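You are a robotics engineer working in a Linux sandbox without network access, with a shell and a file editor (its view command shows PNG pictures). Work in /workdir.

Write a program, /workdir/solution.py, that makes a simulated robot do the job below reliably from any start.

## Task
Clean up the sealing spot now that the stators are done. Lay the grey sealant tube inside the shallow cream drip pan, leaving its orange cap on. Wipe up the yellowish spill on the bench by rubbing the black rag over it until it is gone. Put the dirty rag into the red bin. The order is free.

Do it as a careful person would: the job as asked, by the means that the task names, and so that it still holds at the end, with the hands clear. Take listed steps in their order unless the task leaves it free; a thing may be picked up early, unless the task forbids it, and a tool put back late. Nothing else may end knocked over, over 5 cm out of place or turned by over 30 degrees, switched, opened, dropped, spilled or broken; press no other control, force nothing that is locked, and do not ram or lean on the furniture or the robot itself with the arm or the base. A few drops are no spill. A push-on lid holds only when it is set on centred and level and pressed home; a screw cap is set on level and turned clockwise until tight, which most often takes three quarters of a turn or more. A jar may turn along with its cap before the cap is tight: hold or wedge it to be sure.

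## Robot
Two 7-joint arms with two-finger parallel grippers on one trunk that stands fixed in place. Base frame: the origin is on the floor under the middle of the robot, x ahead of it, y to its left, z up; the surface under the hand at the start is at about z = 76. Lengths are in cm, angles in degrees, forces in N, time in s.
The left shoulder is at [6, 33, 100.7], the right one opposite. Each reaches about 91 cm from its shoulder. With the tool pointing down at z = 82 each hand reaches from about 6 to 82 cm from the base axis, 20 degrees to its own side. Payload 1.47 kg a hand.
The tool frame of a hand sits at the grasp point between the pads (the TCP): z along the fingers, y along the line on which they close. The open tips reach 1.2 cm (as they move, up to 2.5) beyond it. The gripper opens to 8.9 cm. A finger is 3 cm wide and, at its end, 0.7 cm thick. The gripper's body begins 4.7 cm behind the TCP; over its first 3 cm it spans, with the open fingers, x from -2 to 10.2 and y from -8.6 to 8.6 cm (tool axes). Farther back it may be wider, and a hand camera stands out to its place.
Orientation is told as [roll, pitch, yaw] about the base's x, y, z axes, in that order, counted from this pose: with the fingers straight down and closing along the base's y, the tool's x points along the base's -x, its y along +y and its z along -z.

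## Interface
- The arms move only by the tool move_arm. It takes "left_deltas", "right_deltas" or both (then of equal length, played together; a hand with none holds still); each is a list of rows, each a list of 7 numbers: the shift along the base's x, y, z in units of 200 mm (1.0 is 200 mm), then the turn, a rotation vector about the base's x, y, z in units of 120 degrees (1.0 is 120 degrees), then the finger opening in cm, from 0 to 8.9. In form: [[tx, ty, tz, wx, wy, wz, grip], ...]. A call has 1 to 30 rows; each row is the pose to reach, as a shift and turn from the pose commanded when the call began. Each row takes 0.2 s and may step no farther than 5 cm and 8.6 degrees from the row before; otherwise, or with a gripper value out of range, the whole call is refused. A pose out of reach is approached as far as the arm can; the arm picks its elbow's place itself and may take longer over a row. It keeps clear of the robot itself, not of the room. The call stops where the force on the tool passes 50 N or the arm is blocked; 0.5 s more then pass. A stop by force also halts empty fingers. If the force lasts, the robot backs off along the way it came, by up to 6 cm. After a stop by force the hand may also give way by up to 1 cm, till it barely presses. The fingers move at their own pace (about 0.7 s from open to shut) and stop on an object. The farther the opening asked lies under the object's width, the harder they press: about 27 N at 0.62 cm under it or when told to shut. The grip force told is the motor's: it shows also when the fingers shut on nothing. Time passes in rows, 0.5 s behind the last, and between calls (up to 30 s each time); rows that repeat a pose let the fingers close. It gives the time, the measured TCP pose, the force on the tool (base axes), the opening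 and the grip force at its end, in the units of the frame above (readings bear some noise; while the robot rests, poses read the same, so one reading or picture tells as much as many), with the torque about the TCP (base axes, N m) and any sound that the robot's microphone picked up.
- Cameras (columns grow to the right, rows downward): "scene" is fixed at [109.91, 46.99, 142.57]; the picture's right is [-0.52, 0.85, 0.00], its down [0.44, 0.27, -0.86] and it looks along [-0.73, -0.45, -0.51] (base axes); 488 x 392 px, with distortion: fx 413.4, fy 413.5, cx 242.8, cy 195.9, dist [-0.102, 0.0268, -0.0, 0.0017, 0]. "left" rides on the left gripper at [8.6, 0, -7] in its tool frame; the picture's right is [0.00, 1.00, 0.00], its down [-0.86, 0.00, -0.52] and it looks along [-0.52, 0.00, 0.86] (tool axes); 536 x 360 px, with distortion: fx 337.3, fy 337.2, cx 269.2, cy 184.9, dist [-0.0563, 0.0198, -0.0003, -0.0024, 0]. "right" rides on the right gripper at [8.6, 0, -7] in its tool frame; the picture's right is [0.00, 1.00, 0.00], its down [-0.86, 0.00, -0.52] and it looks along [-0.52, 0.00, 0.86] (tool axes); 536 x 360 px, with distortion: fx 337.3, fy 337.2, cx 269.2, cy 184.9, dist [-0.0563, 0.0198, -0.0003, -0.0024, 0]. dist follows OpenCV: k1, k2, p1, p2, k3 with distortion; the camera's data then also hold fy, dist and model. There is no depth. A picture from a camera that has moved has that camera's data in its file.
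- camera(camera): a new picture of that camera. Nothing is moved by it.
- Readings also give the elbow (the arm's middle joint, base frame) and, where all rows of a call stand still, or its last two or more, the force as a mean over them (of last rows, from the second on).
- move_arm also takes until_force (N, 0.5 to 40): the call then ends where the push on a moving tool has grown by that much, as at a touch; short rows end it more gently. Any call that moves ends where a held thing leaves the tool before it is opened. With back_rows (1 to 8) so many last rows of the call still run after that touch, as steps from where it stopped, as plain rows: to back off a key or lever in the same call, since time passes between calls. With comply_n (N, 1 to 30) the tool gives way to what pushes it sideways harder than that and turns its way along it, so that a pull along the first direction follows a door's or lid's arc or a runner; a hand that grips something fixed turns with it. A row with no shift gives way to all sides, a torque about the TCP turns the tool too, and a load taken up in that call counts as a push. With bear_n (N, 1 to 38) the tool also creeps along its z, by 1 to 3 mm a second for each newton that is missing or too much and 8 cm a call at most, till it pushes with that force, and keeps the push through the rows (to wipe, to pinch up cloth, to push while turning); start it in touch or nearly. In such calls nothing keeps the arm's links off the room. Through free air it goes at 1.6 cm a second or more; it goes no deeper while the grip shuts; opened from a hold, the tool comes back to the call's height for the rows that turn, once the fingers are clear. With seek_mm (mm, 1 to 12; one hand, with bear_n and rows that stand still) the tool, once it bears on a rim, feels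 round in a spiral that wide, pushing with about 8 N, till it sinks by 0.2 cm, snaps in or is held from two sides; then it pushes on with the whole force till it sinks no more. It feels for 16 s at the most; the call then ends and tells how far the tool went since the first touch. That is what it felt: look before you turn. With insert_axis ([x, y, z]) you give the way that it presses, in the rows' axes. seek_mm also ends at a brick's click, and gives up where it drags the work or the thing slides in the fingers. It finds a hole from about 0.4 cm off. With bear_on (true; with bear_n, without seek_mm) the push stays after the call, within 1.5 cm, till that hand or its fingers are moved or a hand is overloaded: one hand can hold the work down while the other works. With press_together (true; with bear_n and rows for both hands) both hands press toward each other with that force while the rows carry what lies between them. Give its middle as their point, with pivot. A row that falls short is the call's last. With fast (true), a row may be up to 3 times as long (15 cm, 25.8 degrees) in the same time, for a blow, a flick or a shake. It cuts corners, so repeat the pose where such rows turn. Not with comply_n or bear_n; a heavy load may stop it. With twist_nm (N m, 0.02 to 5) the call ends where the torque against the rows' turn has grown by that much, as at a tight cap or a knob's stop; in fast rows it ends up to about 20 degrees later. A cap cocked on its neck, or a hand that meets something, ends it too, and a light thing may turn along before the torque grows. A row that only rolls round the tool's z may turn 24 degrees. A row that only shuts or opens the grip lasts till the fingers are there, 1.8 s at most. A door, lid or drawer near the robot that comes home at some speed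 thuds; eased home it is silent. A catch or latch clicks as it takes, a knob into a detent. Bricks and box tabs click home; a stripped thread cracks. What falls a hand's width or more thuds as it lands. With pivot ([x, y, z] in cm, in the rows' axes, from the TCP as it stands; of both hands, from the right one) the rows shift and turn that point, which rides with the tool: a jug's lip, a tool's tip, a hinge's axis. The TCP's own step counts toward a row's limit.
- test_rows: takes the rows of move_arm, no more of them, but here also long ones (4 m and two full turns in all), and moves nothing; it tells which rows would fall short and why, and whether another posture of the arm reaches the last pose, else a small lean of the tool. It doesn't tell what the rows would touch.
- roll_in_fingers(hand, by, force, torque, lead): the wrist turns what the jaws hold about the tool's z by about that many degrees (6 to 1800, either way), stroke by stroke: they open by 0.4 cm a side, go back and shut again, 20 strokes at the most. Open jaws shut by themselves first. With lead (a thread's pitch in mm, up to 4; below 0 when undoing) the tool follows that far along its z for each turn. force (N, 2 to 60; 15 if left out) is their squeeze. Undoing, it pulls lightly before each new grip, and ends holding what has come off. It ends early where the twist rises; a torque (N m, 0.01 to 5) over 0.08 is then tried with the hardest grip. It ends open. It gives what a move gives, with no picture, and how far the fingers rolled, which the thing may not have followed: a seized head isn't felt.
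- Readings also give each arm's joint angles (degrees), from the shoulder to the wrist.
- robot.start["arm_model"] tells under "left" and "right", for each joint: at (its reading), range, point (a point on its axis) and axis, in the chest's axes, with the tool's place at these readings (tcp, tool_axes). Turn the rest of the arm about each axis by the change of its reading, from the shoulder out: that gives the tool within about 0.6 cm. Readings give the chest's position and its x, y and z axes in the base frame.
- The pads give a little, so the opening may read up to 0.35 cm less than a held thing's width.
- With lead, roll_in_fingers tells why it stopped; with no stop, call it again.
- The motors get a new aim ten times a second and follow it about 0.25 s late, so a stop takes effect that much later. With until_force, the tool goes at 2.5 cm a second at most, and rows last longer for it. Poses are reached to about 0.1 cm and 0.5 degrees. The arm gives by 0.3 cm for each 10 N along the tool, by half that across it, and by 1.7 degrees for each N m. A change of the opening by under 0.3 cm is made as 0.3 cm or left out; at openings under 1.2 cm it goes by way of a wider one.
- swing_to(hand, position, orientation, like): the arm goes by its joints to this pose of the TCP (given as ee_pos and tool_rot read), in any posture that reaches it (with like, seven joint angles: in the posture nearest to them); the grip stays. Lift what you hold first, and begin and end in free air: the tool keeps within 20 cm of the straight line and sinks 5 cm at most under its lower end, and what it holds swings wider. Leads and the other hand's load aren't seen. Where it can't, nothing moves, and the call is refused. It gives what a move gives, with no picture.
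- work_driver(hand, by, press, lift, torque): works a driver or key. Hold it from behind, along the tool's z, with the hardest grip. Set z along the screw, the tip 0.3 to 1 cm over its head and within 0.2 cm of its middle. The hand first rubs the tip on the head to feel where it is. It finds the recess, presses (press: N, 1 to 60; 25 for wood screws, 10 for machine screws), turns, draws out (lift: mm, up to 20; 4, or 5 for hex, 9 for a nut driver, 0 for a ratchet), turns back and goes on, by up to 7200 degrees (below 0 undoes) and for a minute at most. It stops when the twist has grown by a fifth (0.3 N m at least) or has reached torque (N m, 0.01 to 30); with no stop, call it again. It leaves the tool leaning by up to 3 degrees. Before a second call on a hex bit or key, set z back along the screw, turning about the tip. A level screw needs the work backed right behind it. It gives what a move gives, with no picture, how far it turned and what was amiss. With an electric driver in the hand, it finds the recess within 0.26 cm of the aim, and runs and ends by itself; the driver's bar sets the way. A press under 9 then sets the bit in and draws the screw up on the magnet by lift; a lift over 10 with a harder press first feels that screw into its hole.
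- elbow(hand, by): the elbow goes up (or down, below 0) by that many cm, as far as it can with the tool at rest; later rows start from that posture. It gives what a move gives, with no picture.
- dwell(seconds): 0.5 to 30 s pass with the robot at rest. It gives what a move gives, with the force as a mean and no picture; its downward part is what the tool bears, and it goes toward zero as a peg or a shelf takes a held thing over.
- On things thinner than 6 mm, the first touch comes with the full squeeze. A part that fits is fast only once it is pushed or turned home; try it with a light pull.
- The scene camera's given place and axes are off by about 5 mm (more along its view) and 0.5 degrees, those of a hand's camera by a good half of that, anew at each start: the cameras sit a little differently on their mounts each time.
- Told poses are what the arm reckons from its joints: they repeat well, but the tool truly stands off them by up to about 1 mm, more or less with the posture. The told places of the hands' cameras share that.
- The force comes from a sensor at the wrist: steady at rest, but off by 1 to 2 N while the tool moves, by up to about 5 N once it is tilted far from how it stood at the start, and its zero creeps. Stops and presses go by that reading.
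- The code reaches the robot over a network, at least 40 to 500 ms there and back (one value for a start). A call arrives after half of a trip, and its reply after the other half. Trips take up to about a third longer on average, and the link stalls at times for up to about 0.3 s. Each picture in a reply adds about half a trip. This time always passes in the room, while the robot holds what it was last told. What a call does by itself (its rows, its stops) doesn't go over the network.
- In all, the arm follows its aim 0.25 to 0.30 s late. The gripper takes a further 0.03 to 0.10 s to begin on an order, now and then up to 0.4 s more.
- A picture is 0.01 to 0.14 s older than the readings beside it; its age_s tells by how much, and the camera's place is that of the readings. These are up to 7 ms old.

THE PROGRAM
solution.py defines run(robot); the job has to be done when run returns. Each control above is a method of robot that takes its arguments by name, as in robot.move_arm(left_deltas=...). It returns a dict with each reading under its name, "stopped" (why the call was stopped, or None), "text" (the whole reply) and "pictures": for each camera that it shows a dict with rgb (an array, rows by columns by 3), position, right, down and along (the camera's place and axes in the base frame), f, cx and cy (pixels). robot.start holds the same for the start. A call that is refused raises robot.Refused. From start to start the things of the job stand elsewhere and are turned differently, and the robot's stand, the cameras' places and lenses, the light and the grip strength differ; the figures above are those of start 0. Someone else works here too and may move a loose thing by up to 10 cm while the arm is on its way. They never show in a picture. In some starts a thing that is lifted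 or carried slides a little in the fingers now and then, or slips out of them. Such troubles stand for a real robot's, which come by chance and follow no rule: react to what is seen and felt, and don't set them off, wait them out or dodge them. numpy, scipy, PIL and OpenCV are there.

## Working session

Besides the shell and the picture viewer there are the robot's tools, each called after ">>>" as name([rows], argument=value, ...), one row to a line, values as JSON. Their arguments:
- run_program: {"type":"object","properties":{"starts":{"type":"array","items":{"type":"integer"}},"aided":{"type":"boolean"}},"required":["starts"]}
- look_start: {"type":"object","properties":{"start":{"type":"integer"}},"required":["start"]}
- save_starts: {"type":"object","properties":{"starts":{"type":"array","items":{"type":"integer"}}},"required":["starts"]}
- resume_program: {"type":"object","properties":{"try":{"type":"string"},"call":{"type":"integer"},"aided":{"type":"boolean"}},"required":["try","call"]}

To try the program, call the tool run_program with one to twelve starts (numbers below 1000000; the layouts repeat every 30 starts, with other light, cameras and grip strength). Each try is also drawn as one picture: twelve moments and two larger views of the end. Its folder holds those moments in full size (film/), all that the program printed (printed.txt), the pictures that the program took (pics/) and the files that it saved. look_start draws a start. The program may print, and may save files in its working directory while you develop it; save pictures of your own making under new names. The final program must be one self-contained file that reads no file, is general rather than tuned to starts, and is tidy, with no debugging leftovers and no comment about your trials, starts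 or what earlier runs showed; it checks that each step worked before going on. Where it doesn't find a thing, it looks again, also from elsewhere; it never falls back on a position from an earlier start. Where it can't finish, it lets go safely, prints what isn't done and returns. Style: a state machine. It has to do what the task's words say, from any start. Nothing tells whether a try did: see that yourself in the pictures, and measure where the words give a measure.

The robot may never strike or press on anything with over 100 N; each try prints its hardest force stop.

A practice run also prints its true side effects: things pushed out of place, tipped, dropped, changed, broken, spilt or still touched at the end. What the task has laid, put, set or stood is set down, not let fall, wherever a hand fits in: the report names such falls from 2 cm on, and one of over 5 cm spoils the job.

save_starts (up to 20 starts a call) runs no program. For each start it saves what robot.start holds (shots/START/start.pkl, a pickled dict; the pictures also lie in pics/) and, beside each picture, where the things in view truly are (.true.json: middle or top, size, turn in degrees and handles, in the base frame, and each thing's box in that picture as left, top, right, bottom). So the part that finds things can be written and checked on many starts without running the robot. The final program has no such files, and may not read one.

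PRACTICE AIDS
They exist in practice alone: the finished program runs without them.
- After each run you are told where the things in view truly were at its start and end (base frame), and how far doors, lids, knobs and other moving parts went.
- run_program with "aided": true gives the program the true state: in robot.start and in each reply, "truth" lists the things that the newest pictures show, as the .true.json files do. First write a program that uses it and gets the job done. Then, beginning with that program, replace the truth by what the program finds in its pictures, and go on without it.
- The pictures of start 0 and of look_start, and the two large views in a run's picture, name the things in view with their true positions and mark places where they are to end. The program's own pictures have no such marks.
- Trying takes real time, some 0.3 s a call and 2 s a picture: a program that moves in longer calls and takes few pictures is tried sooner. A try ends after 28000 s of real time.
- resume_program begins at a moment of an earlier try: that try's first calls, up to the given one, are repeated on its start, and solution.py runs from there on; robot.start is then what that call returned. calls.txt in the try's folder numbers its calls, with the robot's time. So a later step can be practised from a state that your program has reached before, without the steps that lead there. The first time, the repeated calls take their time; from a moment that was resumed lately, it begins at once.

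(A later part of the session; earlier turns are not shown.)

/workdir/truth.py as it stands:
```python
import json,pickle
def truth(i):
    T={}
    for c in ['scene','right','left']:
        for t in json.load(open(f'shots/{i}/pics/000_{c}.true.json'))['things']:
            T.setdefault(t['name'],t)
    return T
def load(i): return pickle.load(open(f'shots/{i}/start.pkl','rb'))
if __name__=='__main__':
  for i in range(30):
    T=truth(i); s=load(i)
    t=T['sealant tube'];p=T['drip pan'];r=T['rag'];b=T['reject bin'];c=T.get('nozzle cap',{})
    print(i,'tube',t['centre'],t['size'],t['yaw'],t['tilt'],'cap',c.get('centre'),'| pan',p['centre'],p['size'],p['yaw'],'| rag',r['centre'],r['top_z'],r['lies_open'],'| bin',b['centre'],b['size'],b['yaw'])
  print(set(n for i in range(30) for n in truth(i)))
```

```bash
cd /workdir && cat src/a_head.py && cat src/b_vision.py
```

```text
"""Clean up the sealing spot.

The sealant tube is laid into the drip pan, the spill is rubbed away with the rag, and the rag is set down in
the red bin. Everything is found in the pictures, and each step is checked before the next one begins.

Lengths are in cm, angles in degrees and forces in N, all in the base frame.
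"""
from collections import Counter
from dataclasses import dataclass
from enum import Enum, auto

import cv2
import numpy as np
from scipy.spatial.transform import Rotation

# ---------------------------------------------------------------------------------------------- the things

BENCH_Z = 76.0
PAN_SIZE = np.array([23.5, 20.0])
PAN_HEIGHT = 1.6
BIN_SIZE = np.array([22.0, 17.0])
BIN_FOOT = np.array([21.0, 16.0])
BIN_HEIGHT = 7.5
TUBE_LENGTH = 17.2
TUBE_TAIL_WIDTH = 3.8
TUBE_CAP_AT = 6.6           # places along the tube, from its middle toward the cap
TUBE_GRIP_AT = 1.5
TUBE_BAND_AT = -3.3
TUBE_WIDTHS = (2.1, 3.4)    # openings that the jaws may read while they hold it

# ---------------------------------------------------------------------------------------------- the robot

SHOULDER = {"left": np.array([6.0, 33.0]), "right": np.array([6.0, -33.0])}
SIDE = {"left": 1.0, "right": -1.0}
OTHER = {"left": "right", "right": "left"}
FINGERS_DOWN = Rotation.from_matrix(np.diag([-1.0, 1.0, -1.0]))
CAMERA_IN_TOOL = np.array([8.6, 0.0, -7.0])
CAMERA_LEAN = 31.0          # with this lean a hand's camera looks straight down
OPEN = 8.9
TIP = 2.5                   # how far the shut fingers reach beyond the TCP
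ROWS_PER_CALL = 30
WORK_POSTURE = [25.0, -15.0, 0.0, 120.0, -20.0, 50.0, 35.0]      # elbow up, every joint far from its ends
PARK_POSTURE = [60.0, -55.0, -40.0, 95.0, -30.0, 110.0, -160.0]


class Trouble(Exception):
    """A step did not work out."""


# ---------------------------------------------------------------------------------------------- geometry

def unit(angle):
    return np.array([np.cos(np.radians(angle)), np.sin(np.radians(angle))])


def bearing(vector):
    return float(np.degrees(np.arctan2(vector[1], vector[0])))


def fold(angle, around=0.0):
    """The direction of the same undirected line that lies within 90 degrees of `around`."""
    return (angle - around + 90.0) % 180.0 - 90.0 + around


def distance(a, b):
    return float(np.linalg.norm(np.subtract(a, b)))


def at(xy, z):
    return np.array([xy[0], xy[1], z], float)


def attitude(facing, lean=0.0):
    """Tool turn with the camera's side toward `facing` and the fingers leaning that way by `lean`."""
    return Rotation.from_euler("xyz", [0.0, lean, facing + 180.0], degrees=True)


@dataclass
class Place:
    """Where a thing lies: its middle and the direction of its long axis."""
    xy: np.ndarray
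    yaw: float

    def point(self, along, across=0.0):
        return self.xy + np.multiply.outer(along, unit(self.yaw)) + np.multiply.outer(across, unit(self.yaw + 90))

    def local(self, points):
        return (np.asarray(points) - self.xy) @ np.array([unit(self.yaw), unit(self.yaw + 90)]).T

    def outside(self, points, size):
        """How far the points lie outside a rectangle of this size at this place (below 0: inside)."""
        return (np.abs(self.local(points)) - np.asarray(size) / 2).max(axis=-1)

    def agrees(self, other, shift, turn):
        return distance(self.xy, other.xy) < shift and abs(fold(self.yaw - other.yaw)) < turn


@dataclass
class Patch(Place):
    """A flat, shapeless thing: its place, the points that it covers and how deep inside it each one lies."""
    points: np.ndarray
    depths: np.ndarray
    area: float


# ---------------------------------------------------------------------------------------------- pictures

def bench_white(rgb):
    """The colour of the bench, taken from the brighter of the greyish pixels."""
    pixels = cv2.resize(rgb, None, fx=0.25, fy=0.25, interpolation=cv2.INTER_AREA).reshape(-1, 3).astype(float)
    low, high = pixels.min(axis=1), pixels.max(axis=1)
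    greyish = (high < 250) & (low > 0.68 * high)
    if greyish.sum() < 200:
        greyish[:] = True
    pixels, low = pixels[greyish], low[greyish]
    return np.median(pixels[low >= np.percentile(low, 55)], axis=0)


class Colours:
    """Colour classes over the arrays light, warm and green, which are all relative to the bench."""

    def is_dark(self):
        return (self.light < 0.5) & (np.abs(self.warm + 0.05) < 0.35) & (self.green > -0.14)

    def is_red(self):
        return (self.green < -0.17) & (self.warm > 0.3)

    def is_orange(self):
        return (self.warm > 0.6) & (self.green > 0.06) & (self.light > 0.55)

    def is_greyish(self):
        return (self.light > 0.58) & (np.abs(self.warm - 0.03) < 0.24) & (np.abs(self.green) < 0.11)

    def creaminess(self):
        """0 on the bench under warm and cool light alike, about 1 in the pan and 2 on the spill."""
        return (self.green - 0.22 * self.warm) / 0.035


class View(Colours):
    """One picture with its camera. `clear` is False where the robot itself is in the way."""

    def __init__(self, picture, white, blockers=()):
        self.picture = picture
        self.origin = np.array(picture["position"], float)
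        self.axes = np.array([picture["right"], picture["down"], picture["along"]], float)
        rgb = cv2.GaussianBlur(picture["rgb"].astype(np.float32), (0, 0), 0.8)
        red, green, blue = np.moveaxis(np.log((rgb + 4) / (white + 4)).astype(np.float32), 2, 0)
        self.light = np.exp(np.maximum(np.maximum(red, green), blue))
        self.warm = red - blue
        self.green = green - (red + blue) / 2
        clear = np.ones(red.shape, np.uint8)
        for points in blockers:
            points = points[(points - self.origin) @ self.axes[2] > 2.0]
            if len(points) > 2:
                pixels = np.clip(self.project(points), -3000, 3000).astype(np.int32)
                cv2.fillConvexPoly(clear, cv2.convexHull(pixels), 0)
        self.clear = clear > 0

    def project(self, points):
        """The pixels (column, row) of base-frame points."""
        local = (np.asarray(points, float) - self.origin) @ self.axes.T
        depth = np.maximum(local[..., 2], 1e-3)
        x, y = local[..., 0] / depth, local[..., 1] / depth
        k1, k2, p1, p2, k3 = self.picture.get("dist", np.zeros(5))
        r2 = np.minimum(x * x + y * y, 1.5)
        gain = 1 + k1 * r2 + k2 * r2 ** 2 + k3 * r2 ** 3
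        u = x * gain + 2 * p1 * x * y + p2 * (r2 + 2 * x * x)
        v = y * gain + p1 * (r2 + 2 * y * y) + 2 * p2 * x * y
        focal = self.picture["f"], self.picture.get("fy", self.picture["f"])
        return np.stack([focal[0] * u + self.picture["cx"], focal[1] * v + self.picture["cy"]], axis=-1)

    def ground(self, column, row, z):
        """Roughly where a pixel's ray meets the level z."""
        ray = np.array([(column - self.picture["cx"]) / self.picture["f"],
                        (row - self.picture["cy"]) / self.picture["f"], 1.0]) @ self.axes
        return (self.origin + ray * (z - self.origin[2]) / min(ray[2], -0.1))[:2]

    def middle(self):
        return self.ground(self.picture["cx"], self.picture["cy"], BENCH_Z)


class Plan(Colours):
    """A square part of a view, redrawn from straight above on the level z. Columns run along x, rows along y."""

    def __init__(self, view, z, centre, half, cell):
        self.cell = cell
        steps = np.arange(-round(half / cell), round(half / cell) + 1) * cell
        self.xy = np.stack(np.meshgrid(centre[0] + steps, centre[1] + steps), axis=-1)
        pixels = view.project(np.dstack([self.xy, np.full(self.xy.shape[:2], z)]))
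        pixels = np.clip(pixels, -100, 5000).astype(np.float32)
        self.light, self.warm, self.green = (
            cv2.remap(layer, pixels, None, cv2.INTER_LINEAR, borderMode=cv2.BORDER_REPLICATE)
            for layer in (view.light, view.warm, view.green))
        self.clear = cv2.remap(view.clear.astype(np.uint8), pixels, None, cv2.INTER_NEAREST) > 0

    def disc(self, radius):
        size = 2 * max(1, round(radius / self.cell)) + 1
        return cv2.getStructuringElement(cv2.MORPH_ELLIPSE, (size, size))

    def grow(self, mask, radius):
        """The mask grown by the radius, or shrunk if that is below 0."""
        change = cv2.dilate if radius > 0 else cv2.erode
        return change(mask.astype(np.uint8), self.disc(abs(radius))) > 0

    def blobs(self, mask, least, most):
        """The connected parts of the mask whose area lies in the range."""
        count, labels, stats, _ = cv2.connectedComponentsWithStats(mask.astype(np.uint8))
        areas = stats[:, cv2.CC_STAT_AREA] * self.cell ** 2
        return [labels == k for k in range(1, count) if least <= areas[k] <= most]

    def ring(self, mask, inner, outer):
        away = cv2.distanceTransform((~mask).astype(np.uint8), cv2.DIST_L2, 5) * self.cell
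        return (away > inner) & (away <= outer)

    def patch(self, mask):
        points = self.xy[mask]
        _, vectors = np.linalg.eigh(np.cov(points.T))
        depths = cv2.distanceTransform(mask.astype(np.uint8), cv2.DIST_L2, 5)[mask] * self.cell
        return Patch(points.mean(axis=0), fold(bearing(vectors[:, 1])), points, depths, len(points) * self.cell ** 2)

    def sample(self, layer, points):
        """A layer's values at the points; NaN where the plan doesn't show them."""
        cells = np.round((points - self.xy[0, 0]) / self.cell).astype(int)
        kept = np.clip(cells, 0, len(self.xy) - 1)
        shown = (cells == kept).all(axis=-1) & self.clear[kept[..., 1], kept[..., 0]]
        return np.where(shown, layer[kept[..., 1], kept[..., 0]], np.nan)


def share(mask, within):
    """The part of `within` that the mask covers."""
    return np.count_nonzero(mask & within) / max(1, np.count_nonzero(within))


# ---------------------------------------------------------------------------------------------- finding things

def find_tube(view):
    """The tube, by its slim orange cap and the black band in line with it. Its yaw points toward the cap."""
    plan = Plan(view, BENCH_Z + 1.9, view.middle(), min(42.0, view.origin[2] - BENCH_Z + 6), 0.15)
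    best, best_contrast = None, 0.2
    for blob in plan.blobs(plan.is_orange() & plan.clear, 1.3, 9.0):
        cap = plan.patch(blob)
        length, width = np.ptp(cap.local(cap.points), axis=0)
        if not (2.2 < length < 6.5 and width < 2.4 and length > 1.8 * width):
            continue
        for yaw in np.add.outer([cap.yaw, cap.yaw + 180], np.arange(-16, 17, 2.0)).ravel():
            tube = Place(cap.xy - TUBE_CAP_AT * unit(yaw), yaw)
            contrast = band_contrast(plan, tube)
            if contrast > best_contrast:
                best, best_contrast = tube, contrast
    return best and aim_at_band(plan, best)


def band_contrast(plan, tube):
    """How much darker the band's place is than the barrel before it and the ground on either side."""
    def light(along, across):
        values = plan.sample(plan.light, tube.point(*np.meshgrid(along, across)))
        return np.nanmean(values) if np.isfinite(values).mean() > 0.4 else np.nan

    band_along = TUBE_BAND_AT + np.linspace(-1.1, 1.1, 7)
    band = light(band_along, np.linspace(-1.3, 1.3, 11))
    barrel = light(np.linspace(-0.5, 3.0, 9), np.linspace(-0.9, 0.9, 7))
    beside = np.fmax(light(band_along, [2.3, 2.7]), light(band_along, [-2.3, -2.7]))
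    contrast = 1 - band / np.minimum(barrel, 1.2 * beside)
    return contrast if np.isfinite(contrast) else 0.0


def aim_at_band(plan, tube):
    """Turns the tube about its cap until its axis runs through the middle of the band."""
    near_band = Place(tube.point(TUBE_BAND_AT), tube.yaw).outside(plan.xy, (4.0, 4.4)) < 0
    level = np.percentile(plan.light[near_band & plan.clear], [10, 85]).mean()
    marked = near_band & plan.clear & ((plan.light < level) | (plan.warm > 0.5))
    marked = plan.grow(plan.grow(marked, 0.5), -0.5)
    if marked.sum() * plan.cell ** 2 < 3.0:
        return tube
    cap = tube.point(TUBE_CAP_AT)
    yaw = bearing(cap - plan.xy[marked].mean(axis=0))
    return Place(cap - TUBE_CAP_AT * unit(yaw), yaw)


def find_pan(view, near=None):
    """The pan, by a rectangle of dark rim round a cream floor. With `near`, a part of it in view is enough."""
    z = BENCH_Z + PAN_HEIGHT - 0.2
    if near is None:
        rough, _ = match_pan(Plan(view, z, view.middle(), 45.0, 0.5), np.arange(0, 180, 4.0))
    else:
        rough, _ = match_pan(Plan(view, z, near.xy, 28.0, 0.5), near.yaw + np.arange(-24, 25, 4.0))
    plan = Plan(view, z, rough.xy, 18.0, 0.25)
    pan, ridge = match_pan(plan, rough.yaw + np.arange(-3, 4, 1.0))
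    edge = pan.outside(plan.xy, PAN_SIZE)
    rim, floor = np.abs(edge + 0.25) < 0.3, (edge < -1) & plan.clear & (plan.light > 0.55)
    if share(plan.clear, rim) < (0.7 if near is None else 0.25) or not floor.any():
        return None
    if ridge[rim & plan.clear].mean() < 0.5 or np.median(plan.creaminess()[floor]) < 0.45:
        return None
    return Place(pan.xy, fold(pan.yaw))


def match_pan(plan, yaws):
    """The place that fits the pan best, and the picture of thin dark lines that it was fitted to."""
    lines = cv2.morphologyEx(np.log(plan.light), cv2.MORPH_BLACKHAT, plan.disc(1.0))
    ridge = (np.clip(lines / 0.35, 0, 1) * plan.clear).astype(np.float32)
    cream = (np.clip(plan.creaminess(), -0.5, 1.2) * (plan.light > 0.55) * plan.clear).astype(np.float32)
    steps = np.arange(-round(18 / plan.cell), round(18 / plan.cell) + 1) * plan.cell
    offsets = np.stack(np.meshgrid(steps, steps), axis=-1)
    best, best_score = None, -np.inf
    for yaw in yaws:
        edge = Place(np.zeros(2), yaw).outside(offsets, PAN_SIZE)
        rim, floor, around = (
            (weights / weights.sum()).astype(np.float32)
            for weights in (np.exp(-((edge + 0.25) / (1.2 * plan.cell)) ** 2), edge < -1, (edge > 0.8) & (edge < 2.5)))
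        score = (cv2.filter2D(ridge, -1, rim - 0.7 * floor, borderType=cv2.BORDER_CONSTANT)
                 + 0.4 * cv2.filter2D(cream, -1, floor - around, borderType=cv2.BORDER_CONSTANT))
        if score.max() > best_score:
            best_score = score.max()
            best = Place(plan.xy[np.unravel_index(score.argmax(), score.shape)], yaw)
    return best, ridge


def find_rag(view, near=None):
    """The rag: a broad, evenly dark patch with the bench, the pan or the bin all round it."""
    plan = Plan(view, BENCH_Z + 1.2, view.middle(), 42.0, 0.25)
    dark = plan.grow(plan.grow(plan.is_dark() & plan.clear, -0.5), 0.5)
    ground = (plan.is_greyish() & (plan.light > 0.65)) | plan.is_red()
    best, best_score = None, 0.0
    for blob in plan.blobs(dark, 25.0, 380.0):
        patch, ring = plan.patch(blob), plan.ring(blob, 0.6, 2.0)
        holes = 1 - share(blob, plan.grow(plan.grow(blob, 1.5), -1.5))
        framed = share(ground, ring & plan.clear)
        if patch.depths.max() < 1.8 or holes > 0.12 or framed < 0.55 or share(plan.clear, ring) < 0.5:
            continue
        if np.median(plan.creaminess()[blob]) < -0.3:
            continue
        score = framed * min(patch.area, 100.0) / (1 + (0 if near is None else distance(patch.xy, near) / 20))
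        if score > best_score:
            best, best_score = patch, score
    return best


def find_bin(views, near=None):
    """The bin: the place at which its outline covers the red of all the views best."""
    evidence = [bin_evidence(view) for view in views]
    evidence = [item for item in evidence if item is not None]
    if not evidence:
        return None
    if near is None:
        guesses = [Place(centre, yaw) for _, _, centre in evidence for yaw in (0.0, 60.0, 120.0)]
    else:
        guesses = [near] + [Place(centre, near.yaw) for _, _, centre in evidence]

    def cover(place):
        return sum(float(weights[bin_outline(view, place)].sum()) for view, weights, _ in evidence)

    best = max((climb(cover, guess) for guess in guesses), key=cover)
    all_red = sum(float(weights[weights > 0].sum()) for _, weights, _ in evidence)
    return Place(best.xy, fold(best.yaw, 90.0)) if cover(best) > 0.6 * all_red else None


def bin_evidence(view):
    """Half-size weights, above 0 on the bin's red and below 0 where something else is plain to see."""
    red = (view.is_red() & view.clear)[::2, ::2]
    count, labels, stats, centres = cv2.connectedComponentsWithStats(red.astype(np.uint8))
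    if count < 2:
        return None
    areas = stats[1:, cv2.CC_STAT_AREA]
    centre = view.ground(*(2 * centres[1 + areas.argmax()]), BENCH_Z + BIN_HEIGHT / 2)
    pixel_area = (2 * distance(at(centre, BENCH_Z + BIN_HEIGHT), view.origin) / view.picture["f"]) ** 2
    if areas.max() * pixel_area < 30.0:
        return None
    red = np.isin(labels, 1 + np.flatnonzero(areas > 0.15 * areas.max()))
    other = (view.clear & ~view.is_dark() & ~view.is_red())[::2, ::2]
    return view, (red - 0.5 * other) * pixel_area, centre


def bin_outline(view, place):
    """The half-size mask that the bin would fill at this place."""
    signs = np.array([[1, 1], [1, -1], [-1, -1], [-1, 1]])
    corners = []
    for size, z in ((BIN_SIZE, BENCH_Z + BIN_HEIGHT), (BIN_FOOT, BENCH_Z)):
        local = np.concatenate([signs * (size / 2 - cut) for cut in ([0.0, 1.0], [1.0, 0.0])])
        corners += [at(xy, z) for xy in place.point(local[:, 0], local[:, 1])]
    pixels = np.clip(view.project(corners) / 2, -2000, 2000)
    mask = np.zeros(view.clear[::2, ::2].shape, np.uint8)
    cv2.fillConvexPoly(mask, cv2.convexHull(np.round(pixels * 8).astype(np.int32)), 1, shift=3)
    return mask > 0


def climb(score, place):
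    """Shifts and turns the place, in ever smaller steps, for as long as that raises the score."""
    best = score(place)
    for step in (3.0, 1.5, 0.7, 0.3, 0.15):
        for _ in range(12):
            moves = [Place(place.xy + step * unit(angle), place.yaw) for angle in (0, 90, 180, 270)]
            moves += [Place(place.xy, place.yaw + turn * step) for turn in (-5, 5)]
            scores = [score(move) for move in moves]
            if max(scores) <= best:
                break
            best, place = max(scores), moves[int(np.argmax(scores))]
    return place


def is_yellowish(plan, bench, least):
    """Where the plan is yellower than the cells marked as `bench`."""
    green = cv2.GaussianBlur(plan.green, (0, 0), 0.15 / plan.cell) - np.median(plan.green[bench])
    warm = cv2.GaussianBlur(plan.warm, (0, 0), 0.15 / plan.cell) - np.median(plan.warm[bench])
    return (green > least) & (green - 0.22 * warm > 0.5 * least) & (warm > least) & (plan.light > 0.6) & plan.clear


def find_spill(view, pan):
    """The spill: the largest yellowish patch with bare bench round it, together with the drops beside it."""
    plan = Plan(view, BENCH_Z, view.middle(), min(42.0, view.origin[2] - BENCH_Z), 0.2)
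    off_pan = pan.outside(plan.xy, PAN_SIZE) > 1.0 if pan else np.ones_like(plan.clear)
    bench = plan.is_greyish() & (plan.creaminess() < 0.7) & plan.clear & off_pan
    if not bench.any():
        return None
    yellowish = is_yellowish(plan, bench, 0.075) & off_pan & (plan.warm < 0.45) & (plan.creaminess() > 1.2)
    blobs = [blob for blob in plan.blobs(plan.grow(plan.grow(yellowish, 0.4), -0.4), 0.5, 150.0)
             if is_flat_on_bench(plan, blob, bench)]
    if not blobs:
        return None
    largest = max(blobs, key=np.count_nonzero)
    if largest.sum() * plan.cell ** 2 < 6.0:
        return None
    nearby = plan.ring(largest, -1.0, 4.0)
    return plan.patch(np.any([blob for blob in blobs if (blob & nearby).any()], axis=0))


def is_flat_on_bench(plan, blob, bench):
    """Whether the blob has bench round it and no dark edge or groove, as a solid thing would have."""
    whole = plan.grow(blob, 0.4)
    shaded = plan.light < 0.62 * np.median(plan.light[blob])
    return share(bench, plan.ring(blob, 0.6, 2.0)) > 0.6 and share(shaded, whole) < 0.05


class SpillWatch:
    """Remembers the bench round the spill as it was, and tells from later views what is left on it."""
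    HALF, CELL = 15.0, 0.15

    def __init__(self, view, spill, pan):
        self.centre = spill.xy
        plan = self.plan(view)
        cells = np.round((spill.points - plan.xy[0, 0]) / self.CELL).astype(int).clip(0, len(plan.xy) - 1)
        wet = np.zeros_like(plan.clear)
        wet[cells[:, 1], cells[:, 0]] = True
        self.wet = plan.grow(wet, 0.5)
        around = plan.ring(self.wet, 0.5, 3.0) & plan.clear
        bare = plan.clear & (plan.light > 0.62 * np.median(plan.light[around])) & ~is_yellowish(plan, around, 0.035)
        if pan:
            bare &= pan.outside(plan.xy, PAN_SIZE) > 1.5
        self.bare = plan.grow(plan.grow(bare | plan.grow(self.wet, 0.6), 0.5), -0.5)
        self.zone = plan.grow(self.bare, -0.6) & plan.ring(self.wet, -1.0, 5.0)
        self.xy = plan.xy
        self.stroke = max((0, 30, -30, 60, -60, 90), key=lambda yaw: round(self.room(yaw), 2))

    def plan(self, view):
        return Plan(view, BENCH_Z, self.centre, self.HALF, self.CELL)

    def room(self, yaw):
        """The part of the ground swept by strokes in this direction that is bare bench."""
        return share(self.bare, Place(self.centre, yaw).outside(self.xy, (26.0, 13.0)) < 0)

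    def inspect(self, views):
        """The part of the zone that the views show, and the points in it that are still yellowish."""
        seen, left = np.zeros_like(self.zone), np.zeros_like(self.zone)
        for view in views:
            plan = self.plan(view)
            lit = plan.grow(plan.grow(plan.clear & (plan.light > 0.6), 0.5), -1.1) & plan.clear & self.zone
            if share(lit, self.zone) > 0.1:
                seen |= lit
                for blob in plan.blobs(is_yellowish(plan, lit, 0.04) & lit, 0.2, np.inf):
                    left |= blob
        return min(share(seen, self.wet & self.zone), share(seen, self.zone) + 0.15), self.xy[left]
```

```bash
cd /workdir && cat lib_explore.py && echo ------- && cat solution.py | head -150 && echo ------ && cat tvis.py && cat sheet.py && ls runs
```

```text
import numpy as np, cv2, pickle
from scipy.spatial.transform import Rotation as Rot
DOWN=Rot.from_matrix(np.diag([-1.,1,-1]))
def rpy(r,p,y): return Rot.from_euler('xyz',[r,p,y],degrees=True)
class R:
    def __init__(s,robot):
        s.r=robot; s.last=robot.start; s.grip={h:min(8.9,robot.start[h+'_opening']) for h in ('left','right')}; s.n=0
    def pos(s,h): return np.array(s.last[h+'_ee_pos'],float)
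    def rot(s,h): return rpy(*s.last[h+'_tool_rot'])
    def rows(s,h,pts,step=4.0,turn=8.0):
        p0,r0=s.pos(h),s.rot(h); p,r=p0,r0; out=[]
        for q,rr,g in pts:
            q=p if q is None else np.array(q,float); rr=r if rr is None else rr
            if g is not None: s.grip[h]=g
            d=(rr*r.inv()).as_rotvec()
            n=max(1,int(np.ceil(max(np.linalg.norm(q-p)/step,np.degrees(np.linalg.norm(d))/turn))))
            for k in range(1,n+1):
                pp=p+(q-p)*k/n; rk=Rot.from_rotvec(d*k/n)*r
                out.append([*((pp-p0)/20),*(np.degrees((rk*r0.inv()).as_rotvec())/120),s.grip[h]])
            p,r=q,rr
        return [[float(a) for a in row] for row in out]
    def path(s,h,pts,step=4.0,turn=8.0,tag='',**kw):
        rows=s.rows(h,pts,step,turn)
        s.last=s.r.move_arm(**{h+'_deltas':rows},**kw); L=s.last
        print(tag,h,len(rows),kw,'t',L['time_s'],'pos',L[h+'_ee_pos'],'rot',L[h+'_tool_rot'],'F',L[h+'_contact_force'],'T',L[h+'_ft_torque'],'open',L[h+'_opening'],'ff',L[h+'_finger_force'],'stop',L['stopped'],'pics',list(L.get('pictures',{})))
        return L
    def go(s,h,p=None,r=None,g=None,**kw): return s.path(h,[(p,r,g)],**kw)
    def cam(s,c,name=None):
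        o=s.r.camera(camera=c); p=o['pictures'][c]
        s.n+=1
        if name: pickle.dump(p,open(f'{name}.pkl','wb'))
        return o
def thing(o,n):
    t=o['truth']
    if isinstance(t,dict): t=t['things']
    return next((a for a in t if a['name']==n),None)
-------
import numpy as np, cv2, pickle
from scipy.spatial.transform import Rotation as Rot
DOWN=Rot.from_matrix(np.diag([-1.,1,-1]))
def rpy(r,p,y): return Rot.from_euler('xyz',[r,p,y],degrees=True)
class R:
    def __init__(s,robot):
        s.r=robot; s.last=robot.start; s.grip={h:min(8.9,robot.start[h+'_opening']) for h in ('left','right')}; s.n=0
    def pos(s,h): return np.array(s.last[h+'_ee_pos'],float)
    def rot(s,h): return rpy(*s.last[h+'_tool_rot'])
    def rows(s,h,pts,step=4.0,turn=8.0):
        p0,r0=s.pos(h),s.rot(h); p,r=p0,r0; out=[]
        for q,rr,g in pts:
            q=p if q is None else np.array(q,float); rr=r if rr is None else rr
            if g is not None: s.grip[h]=g
            d=(rr*r.inv()).as_rotvec()
            n=max(1,int(np.ceil(max(np.linalg.norm(q-p)/step,np.degrees(np.linalg.norm(d))/turn))))
            for k in range(1,n+1):
                pp=p+(q-p)*k/n; rk=Rot.from_rotvec(d*k/n)*r
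                out.append([*((pp-p0)/20),*(np.degrees((rk*r0.inv()).as_rotvec())/120),s.grip[h]])
            p,r=q,rr
        return [[float(a) for a in row] for row in out]
    def path(s,h,pts,step=4.0,turn=8.0,tag='',**kw):
        rows=s.rows(h,pts,step,turn)
        s.last=s.r.move_arm(**{h+'_deltas':rows},**kw); L=s.last
        print(tag,h,len(rows),kw,'t',L['time_s'],'pos',L[h+'_ee_pos'],'rot',L[h+'_tool_rot'],'F',L[h+'_contact_force'],'T',L[h+'_ft_torque'],'open',L[h+'_opening'],'ff',L[h+'_finger_force'],'stop',L['stopped'],'pics',list(L.get('pictures',{})))
        return L
    def go(s,h,p=None,r=None,g=None,**kw): return s.path(h,[(p,r,g)],**kw)
    def cam(s,c,name=None):
        o=s.r.camera(camera=c); p=o['pictures'][c]
        s.n+=1
        if name: pickle.dump(p,open(f'{name}.pkl','wb'))
        return o
def thing(o,n):
    t=o['truth']
    if isinstance(t,dict): t=t['things']
    return next((a for a in t if a['name']==n),None)
import builtins
LOG=open('log.txt','w')
def print(*a): builtins.print(*a,file=LOG,flush=True)
NAMES=['sealant tube','drip pan','rag','reject bin']
def lean(p,yaw,tilt):
    d=np.array([p[0]-6,p[1]+33,0.]); d/=np.linalg.norm(d)
    return Rot.from_rotvec(np.radians(tilt)*np.cross([0,0,-1.],d))*rpy(0,0,yaw)
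def overlook(p,h,yaw=-180):
    r=rpy(0,0,yaw)*rpy(0,31,0)
    return np.array([p[0],p[1],76+h])-(r*DOWN).apply([8.6,0,-7]),r
class B(R):
    def __init__(s,robot):
        super().__init__(robot); s.T={}; s.upd(robot.start,'start'); s.log=[]
    def upd(s,o,tag):
        for t in o.get('truth',[]):
            if t['name'] in NAMES:
                old=s.T.get(t['name'])
                if old and t['name']!='sealant tube' and np.linalg.norm(np.subtract(old['centre'],t['centre']))>0.3: print('   CHANGE',tag,t['name'],old['centre'],old.get('yaw'),'->',t['centre'],t.get('yaw'))
                s.T[t['name']]=t
    def path(s,h,pts,step=4.0,turn=8.0,tag='',**kw):
        rows=s.rows(h,pts,step,turn)
        L=s.last=s.r.move_arm(**{h+'_deltas':rows},**kw); s.upd(L,tag)
        extra=[l for l in L['text'].split('\n') if not l.startswith(('left','right_','right joints','chest','time_s'))]
        print('%-10s'%tag,L['time_s'],[round(a) for a in L[h+'_ee_pos']],[round(a) for a in L[h+'_joint angles']],[round(a) for a in L[h+'_elbow']],[e[:200] for e in extra if 'as much as' not in e])
        return L
    def cam(s,c,tag=''):
        o=s.r.camera(camera=c); s.upd(o,'cam'); s.log.append(dict(tag=tag,cam=c,pic=o['pictures'][c],truth=dict(s.T),read={k:v for k,v in s.last.items() if k not in('pictures','truth','text')})); return o
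    def c(s,n): return np.array(s.T[n]['centre'])
def run(robot):
    b=B(robot)
    try: work(b)
    finally: pickle.dump(b.log,open('log.pkl','wb'))
def work(b):
    t=b.c('sealant tube'); sp=t[:2]+[10.7,-11.6]
    b.go('left',[36,62,110],rpy(-35,0,0),tag='park'); b.cam('left','park'); b.cam('scene','park')
    b.go('right',[42,-20,105],rpy(0,0,-90),tag='turn')
    b.go('right',*overlook(t+[7,4,0],42),8.9,tag='look tube'); b.cam('right','look tube')
    g=t+[1.5,0,0]
    b.go('right',[g[0],g[1],88],rpy(0,0,-180),6.0,tag='hover'); b.cam('right','hover tube')
    b.go('right',[g[0],g[1],82.5],tag='low'); b.cam('right','low tube')
    b.go('right',[g[0],g[1],78.9],step=0.6,until_force=4,tag='down')
    b.go('right',g=1.8,tag='close')
    b.go('right',b.pos('right')+[0,0,4],step=1.5,tag='lift'); b.cam('right','held')
    p=b.c('drip pan'); a=np.radians(45); q=p[:2]+1.5*np.array([np.cos(a),np.sin(a)])
    b.go('right',[q[0],q[1],83],rpy(0,0,-135),step=2.5,tag='carry'); b.cam('right','over pan'); b.cam('scene','over pan')
    b.go('right',[q[0],q[1],78],step=0.5,until_force=3,tag='lay')
    b.go('right',g=5.0,tag='open')
    b.path('right',[(b.pos('right')+[0,0,8],None,None),(*overlook(p,38),8.9)],tag='look pan'); b.cam('right','look pan')
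    b.go('right',*overlook(sp,28),tag='look spill'); b.cam('right','look spill')
    r=b.c('rag')
    b.go('right',*overlook(r,36),tag='look rag'); b.cam('right','look rag')
    b.go('right',[r[0],r[1],83],rpy(0,0,-160),7.0,tag='low rag'); b.cam('right','low rag')
    b.path('right',[([r[0],r[1],90],None,None),([r[0],sp[1],90],rpy(0,0,-180),None),([sp[0],sp[1],81],None,0)],tag='at spill')
    b.path('right',[([sp[0],sp[1],92],None,None),([sp[0]-5,sp[1]+14,94],None,None)],tag='aside')
    p=b.c('reject bin')
    d=np.hypot(p[0]-6,p[1]+33); tilt=float(np.clip((d-67)*2.3,0,42))
    b.path('right',[([r[0],r[1],93],rpy(0,0,-120),None),([p[0],p[1],93],lean(p,-90,tilt),4.0)],tag='over bin'); b.cam('right','over bin'); b.cam('left','over bin'); b.cam('scene','over bin')
    for z in (91,89,87,86.5,86.5):
        b.go('right',[p[0],p[1],z],tag='low bin')
    b.cam('right','low bin')
------
import pickle,glob,time,sys,collections
from vis import *
from truth import truth,load
def fingers(pic,w):
    ax=np.array([pic['right'],pic['down'],pic['along']]); A=np.array([[0,1,0],[-.856,0,-.517],[-.517,0,.856]])
    Rm=ax.T@A; tcp=np.array(pic['position'])-Rm@CAMERA_IN_TOOL
    tip=TIP-1.3*(w/OPEN)**3+0.2
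    return [np.array([[x,s*(w/2+y),z] for x in(-1.7,1.7) for y,z in((-.15,tip),(1.0,tip),(-.15,-3),(3.2,-3))])@Rm.T+tcp for s in(1,-1)]
E_=collections.defaultdict(list)
def rec(k,got,true,yaw=None,who=None):
    if got is None: E_[k].append((np.nan,np.nan,np.nan,who)); return
    E_[k].append((*(got.xy-np.array(true[:2])),0 if yaw is None else fold(got.yaw-yaw),who))
def report():
    for k,v in E_.items():
        a=np.array([x[:3] for x in v],float); ok=np.isfinite(a[:,0]); bad=[x[3] for x in v if np.hypot(x[0],x[1])>1.5]
        print('%-22s n=%2d miss=%2d'%(k,len(a),(~ok).sum()),*(['med',np.round(np.median(a[ok],0),2),'max',np.round(np.abs(a[ok]).max(0),2)] if ok.any() else []),'bad',bad[:8],'missed',[x[3] for x in v if np.isnan(x[0])][:8])
if __name__=='__main__':
  t0=time.time()
  for d in sorted(glob.glob('runs/00[78]_*')):
    L=pickle.load(open(d+'/log.pkl','rb')); n=int(d.split('start')[1]); s=load(n); who=d[7:].replace('_start','/')
    if who in('8/3','8/11'): continue
    W={c:bench_white(s['pictures'][c]['rgb']) for c in s['pictures']}
    sp=np.array(L[0]['truth']['sealant tube']['centre'][:2])+[10.7,-11.6]
    for e in L:
        T=e['truth']; c=e['cam']; tag=e['tag']
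        w={'look tube':6 if who[0]=='7' else 8.9,'hover tube':6,'low tube':6,'held':2.7,'over pan':2.7,'low rag':7,'over bin':4,'low bin':4}.get(tag,8.9)
        v=View(e['pic'],W[c],fingers(e['pic'],w if c=='right' else 8.9) if c!='scene' else [])
        pan=Place(np.array(T['drip pan']['centre'][:2]),T['drip pan']['yaw'])
        if c=='right':
            if tag in('look tube','hover tube','low tube','look pan'): rec('tube '+tag,find_tube(v),T['sealant tube']['centre'],T['sealant tube']['yaw'],who)
            if tag in('look pan',): rec('pan '+tag,find_pan(v),pan.xy,pan.yaw,who)
            if tag in('over pan',): rec('pan '+tag,find_pan(v,Place(pan.xy+[3,-3],pan.yaw+5)),pan.xy,pan.yaw,who)
            if tag in('look rag','low rag'): rec('rag '+tag,find_rag(v),T['rag']['centre'],None,who)
            if tag in('look spill',): rec('spill '+tag,find_spill(v,pan),sp,None,who)
        if tag in('park','over bin','low bin'):
            b=T['reject bin']; rec(f'bin {tag} {c}',find_bin([v],None if tag=='park' else Place(np.array(b['centre'][:2])+[2,-4],b['yaw']+4)),b['centre'],b['yaw'],who)
  report(); print(time.time()-t0)
import sys,glob,cv2,numpy as np,os
def sheet(files,out,cols=3,scale=1.0):
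    ims=[]
    for f in files:
        im=cv2.imread(f)
        im=cv2.copyMakeBorder(im,0,max(0,392-im.shape[0]),0,max(0,536-im.shape[1]),cv2.BORDER_CONSTANT)[:392,:536]
        cv2.putText(im,f.split('/')[-3][:14]+' '+os.path.basename(f)[:-4],(5,15),0,0.5,(0,0,255),1)
        ims.append(cv2.resize(im,None,fx=scale,fy=scale,interpolation=cv2.INTER_AREA))
    while len(ims)%cols: ims.append(np.zeros_like(ims[0]))
    cv2.imwrite(out,np.vstack([np.hstack(ims[i:i+cols]) for i in range(0,len(ims),cols)]))
if __name__=='__main__':
    d=sys.argv[1]; fs=sorted(glob.glob(d+'/pics/*.png'))[3:]
    a=int(sys.argv[2]) if len(sys.argv)>2 else 0; n=int(sys.argv[3]) if len(sys.argv)>3 else 16
    fs=fs[a:a+n]
    sheet(fs,'view/s.png',cols=4 if len(fs)>9 else 3,scale=0.75 if len(fs)>9 else 1)
003_start0
004_start0
005_start0
006_start0
007_start1
007_start10
007_start11
007_start13
007_start2
007_start3
007_start4
007_start5
007_start6
007_start7
007_start8
007_start9
008_start1
008_start11
008_start13
008_start3
```

View /workdir/start0/pics/000_scene.png

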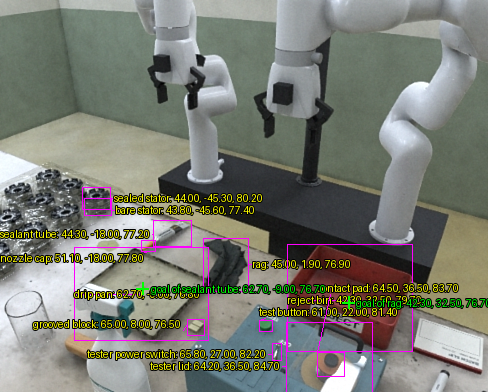

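```bash
cd /workdir && python3 sheet.py runs/008_start1 0 16 && cat runs/004_start0/printed.txt | cut -c1-260 | head -40; ls runs/004_start0/pics runs/005_start0/pics | head -90; nproc; free -g
```

```text
left away left 7 {} t 2.1 pos [37.92, 38.01, 112.05] rot [-0.2, 0.0, -0.2] F [0.0, -0.2, -0.1] T [0.02, 0.0, 0.01] open 8.88 ff 0.0 stop None pics []
[70.0, -360.0]
above rag right 7 {} t 4.4 pos [45.02, 1.96, 97.93] rot [-0.1, 0.0, 0.0] F [-0.2, 0.3, -0.5] T [-0.04, -0.02, 0.0] open 7.01 ff 0.1 stop None pics []
low right 4 {} t 6.3 pos [44.97, 1.9, 82.07] rot [-0.1, 0.0, 0.0] F [0.3, 0.5, -0.1] T [-0.06, 0.03, 0.0] open 7.01 ff 0.0 stop None pics []
touch right 11 {'until_force': 4} t 9.2 pos [45.03, 1.88, 78.01] rot [0.1, 0.0, 0.0] F [-0.4, -0.2, 1.1] T [0.04, -0.07, -0.01] open 7.01 ff 0.2 stop stopped in row 11 (right hand): the force on the tool changed by as much as was asked; the commanded pose now 
   RAG {'name': 'rag', 'centre': [45.0, 1.9, 76.9], 'corners': [[53.7, 2.8, 76.7], [51.7, 8.2, 76.0], [36.1, -3.0, 76.4], [40.9, -7.9, 76.2]], 'top_z': 78.8, 'own_corners': [[37.0, 3.0, 76.1], [38.3, -6.1, 76.6], [53.6, 2.8, 77.0], [51.7, 8.2, 76.0]], 'lies_op
pinch right 8 {'bear_n': 4} t 18.3 pos [45.01, 1.91, 78.62] rot [0.2, -0.2, 0.1] F [0.2, 0.9, 3.8] T [-0.02, 0.04, 0.0] open 0.36 ff 5.0 stop None pics []
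time_s: 18.3
left_ee_pos: [37.94, 38.0, 112.01]
left_tool_rot: [0.0, 0.0, -0.1]
left_contact_force: [-0.1, -0.1, 0.1]
left_mean force: [-0.03, 0.1, 0.16]
left_ft_torque: [0.01, -0.02, 0.0]
left_opening: 8.88
left_finger_force: 0.0
left_joint angles: [43.5, -38.1, -33.9, 117.7, -20.2, 95.0, -166.3]
left_elbow: [-2.61, 45.19, 126.5]
right_ee_pos: [45.01, 1.91, 78.62]
right_tool_rot: [0.2, -0.2, 0.1]
right_contact_force: [0.2, 0.9, 3.8]
right_mean force: [0.05, 0.88, 4.27]
right_ft_torque: [-0.02, 0.04, 0.0]
right_opening: 0.36
right_finger_force: 5.0
right_joint angles: [64.9, 27.2, -24.1, 115.8, 16.8, 40.0, -149.9]
right_elbow: [15.39, -17.91, 124.6]
right joints allow a turn about the tool's z of: [350.0, -70.0]
chest position: [-0.01, 0.02, 100.71]
chest axes: [[1.0, 0.0, 0.0001], [0.0, 1.0, 0.0], [-0.0001, 0.0, 1.0]]
   RAG {'name': 'rag', 'centre': [44.9, 1.8, 77.0], 'corners': [[53.6, 2.6, 77.4], [50.8, 6.1, 76.0], [36.4, -2.3, 76.4], [42.4, -6.0, 76.1]], 'top_z': 79.3, 'own_corners': [[38.3, 5.4, 77.4], [39.5, -5.1, 76.3], [53.5, 2.7, 77.0], [50.8, 6.1, 76.0]], 'lies_op
lift right 9 {} t 21.2 pos [44.95, 1.8, 95.36] rot [0.0, -0.3, 0.0] F [-0.2, 0.2, -0.5] T [-0.04, -0.03, -0.01] open 0.36 ff 4.8 stop None pics []
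   RAG {'name': 'rag', 'centre': [44.7, 2.2, 93.1], 'corners': [[52.1, 4.3, 92.9], [51.2, 6.2, 91.6], [38.5, 5.5, 94.1], [38.2, -3.6, 90.7]], 'top_z': 96.0, 'own_corners': [[38.5, 5.5, 94.1], [39.2, -3.6, 89.9], [51.7, 4.1, 91.5], [49.2, 5.9, 90.0]], 'lies_ope
carry right 11 {} t 25.5 pos [55.06, -29.53, 95.98] rot [-0.1, -0.2, 0.1] F [-0.1, -0.1, -0.4] T [-0.01, -0.02, 0.0] open 0.36 ff 5.1 stop None pics []
   RAG {'name': 'rag', 'centre': [54.9, -29.2, 93.7], 'corners': [[62.2, -27.4, 93.1], [61.5, -25.3, 92.3], [48.5, -26.0, 94.8], [48.5, -34.6, 90.7]], 'top_z': 96.7, 'own_corners': [[48.5, -26.0, 94.8], [49.9, -34.7, 90.0], [62.0, -27.5, 92.2], [59.5, -25.6, 9
down right 7 {} t 28.5 pos [54.96, -29.61, 83.02] rot [-0.1, -0.2, 0.1] F [-0.2, 0.4, 0.0] T [-0.07, -0.04, 0.0] open 0.36 ff 4.8 stop None pics []
touch right 13 {'until_force': 5} t 31.5 pos [55.06, -29.59, 78.63] rot [0.0, -0.2, 0.1] F [-0.1, 0.1, 0.8] T [-0.03, 0.01, 0.0] open 0.36 ff 4.8 stop stopped in row 12 (right hand): the force on the tool changed by as much as was asked; the commanded pose now
   RAG {'name': 'rag', 'centre': [54.9, -29.5, 77.0], 'corners': [[62.9, -28.3, 77.1], [58.7, -24.9, 76.0], [46.4, -33.5, 76.3], [52.4, -37.4, 76.4]], 'top_z': 79.3, 'own_corners': [[48.6, -25.9, 77.4], [49.4, -36.5, 76.1], [62.4, -27.5, 76.2], [59.2, -25.3, 7
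wipe right 24 {'bear_n': 8} t 37.8 pos [54.97, -29.61, 78.62] rot [0.0, -0.2, 0.1] F [-3.4, -0.1, 8.3] T [0.04, 0.07, 0.02] open 0.36 ff 5.1 stop None pics []
time_s: 37.8
left_ee_pos: [37.91, 38.01, 112.01]
runs/004_start0/pics:
000_left.json
000_left.png
000_right.json
000_right.png
000_scene.json
000_scene.png
003_right.json
003_right.png
007_right.json
007_right.png
010_right.json
010_right.png
012_right.json
012_right.png
013_scene.json
013_scene.png
014_left.json
014_left.png
016_scene.json
016_scene.png
017_right.json
017_right.png
021_scene.json
021_scene.png
022_right.json
022_right.png
025_scene.json
025_scene.png
026_right.json
026_right.png
029_scene.json
029_scene.png
030_right.json
030_right.png

runs/005_start0/pics:
033_right.json
033_right.png
043_scene.json
043_scene.png
044_right.json
044_right.png
054_scene.json
054_scene.png
055_right.json
055_right.png
065_scene.json
065_scene.png
066_right.json
066_right.png
076_scene.json
076_scene.png
077_right.json
077_right.png
2
               total        used        free      shared  buff/cache   available
Mem:               3           0           3           0           0           3
Swap:              0           0           0
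```

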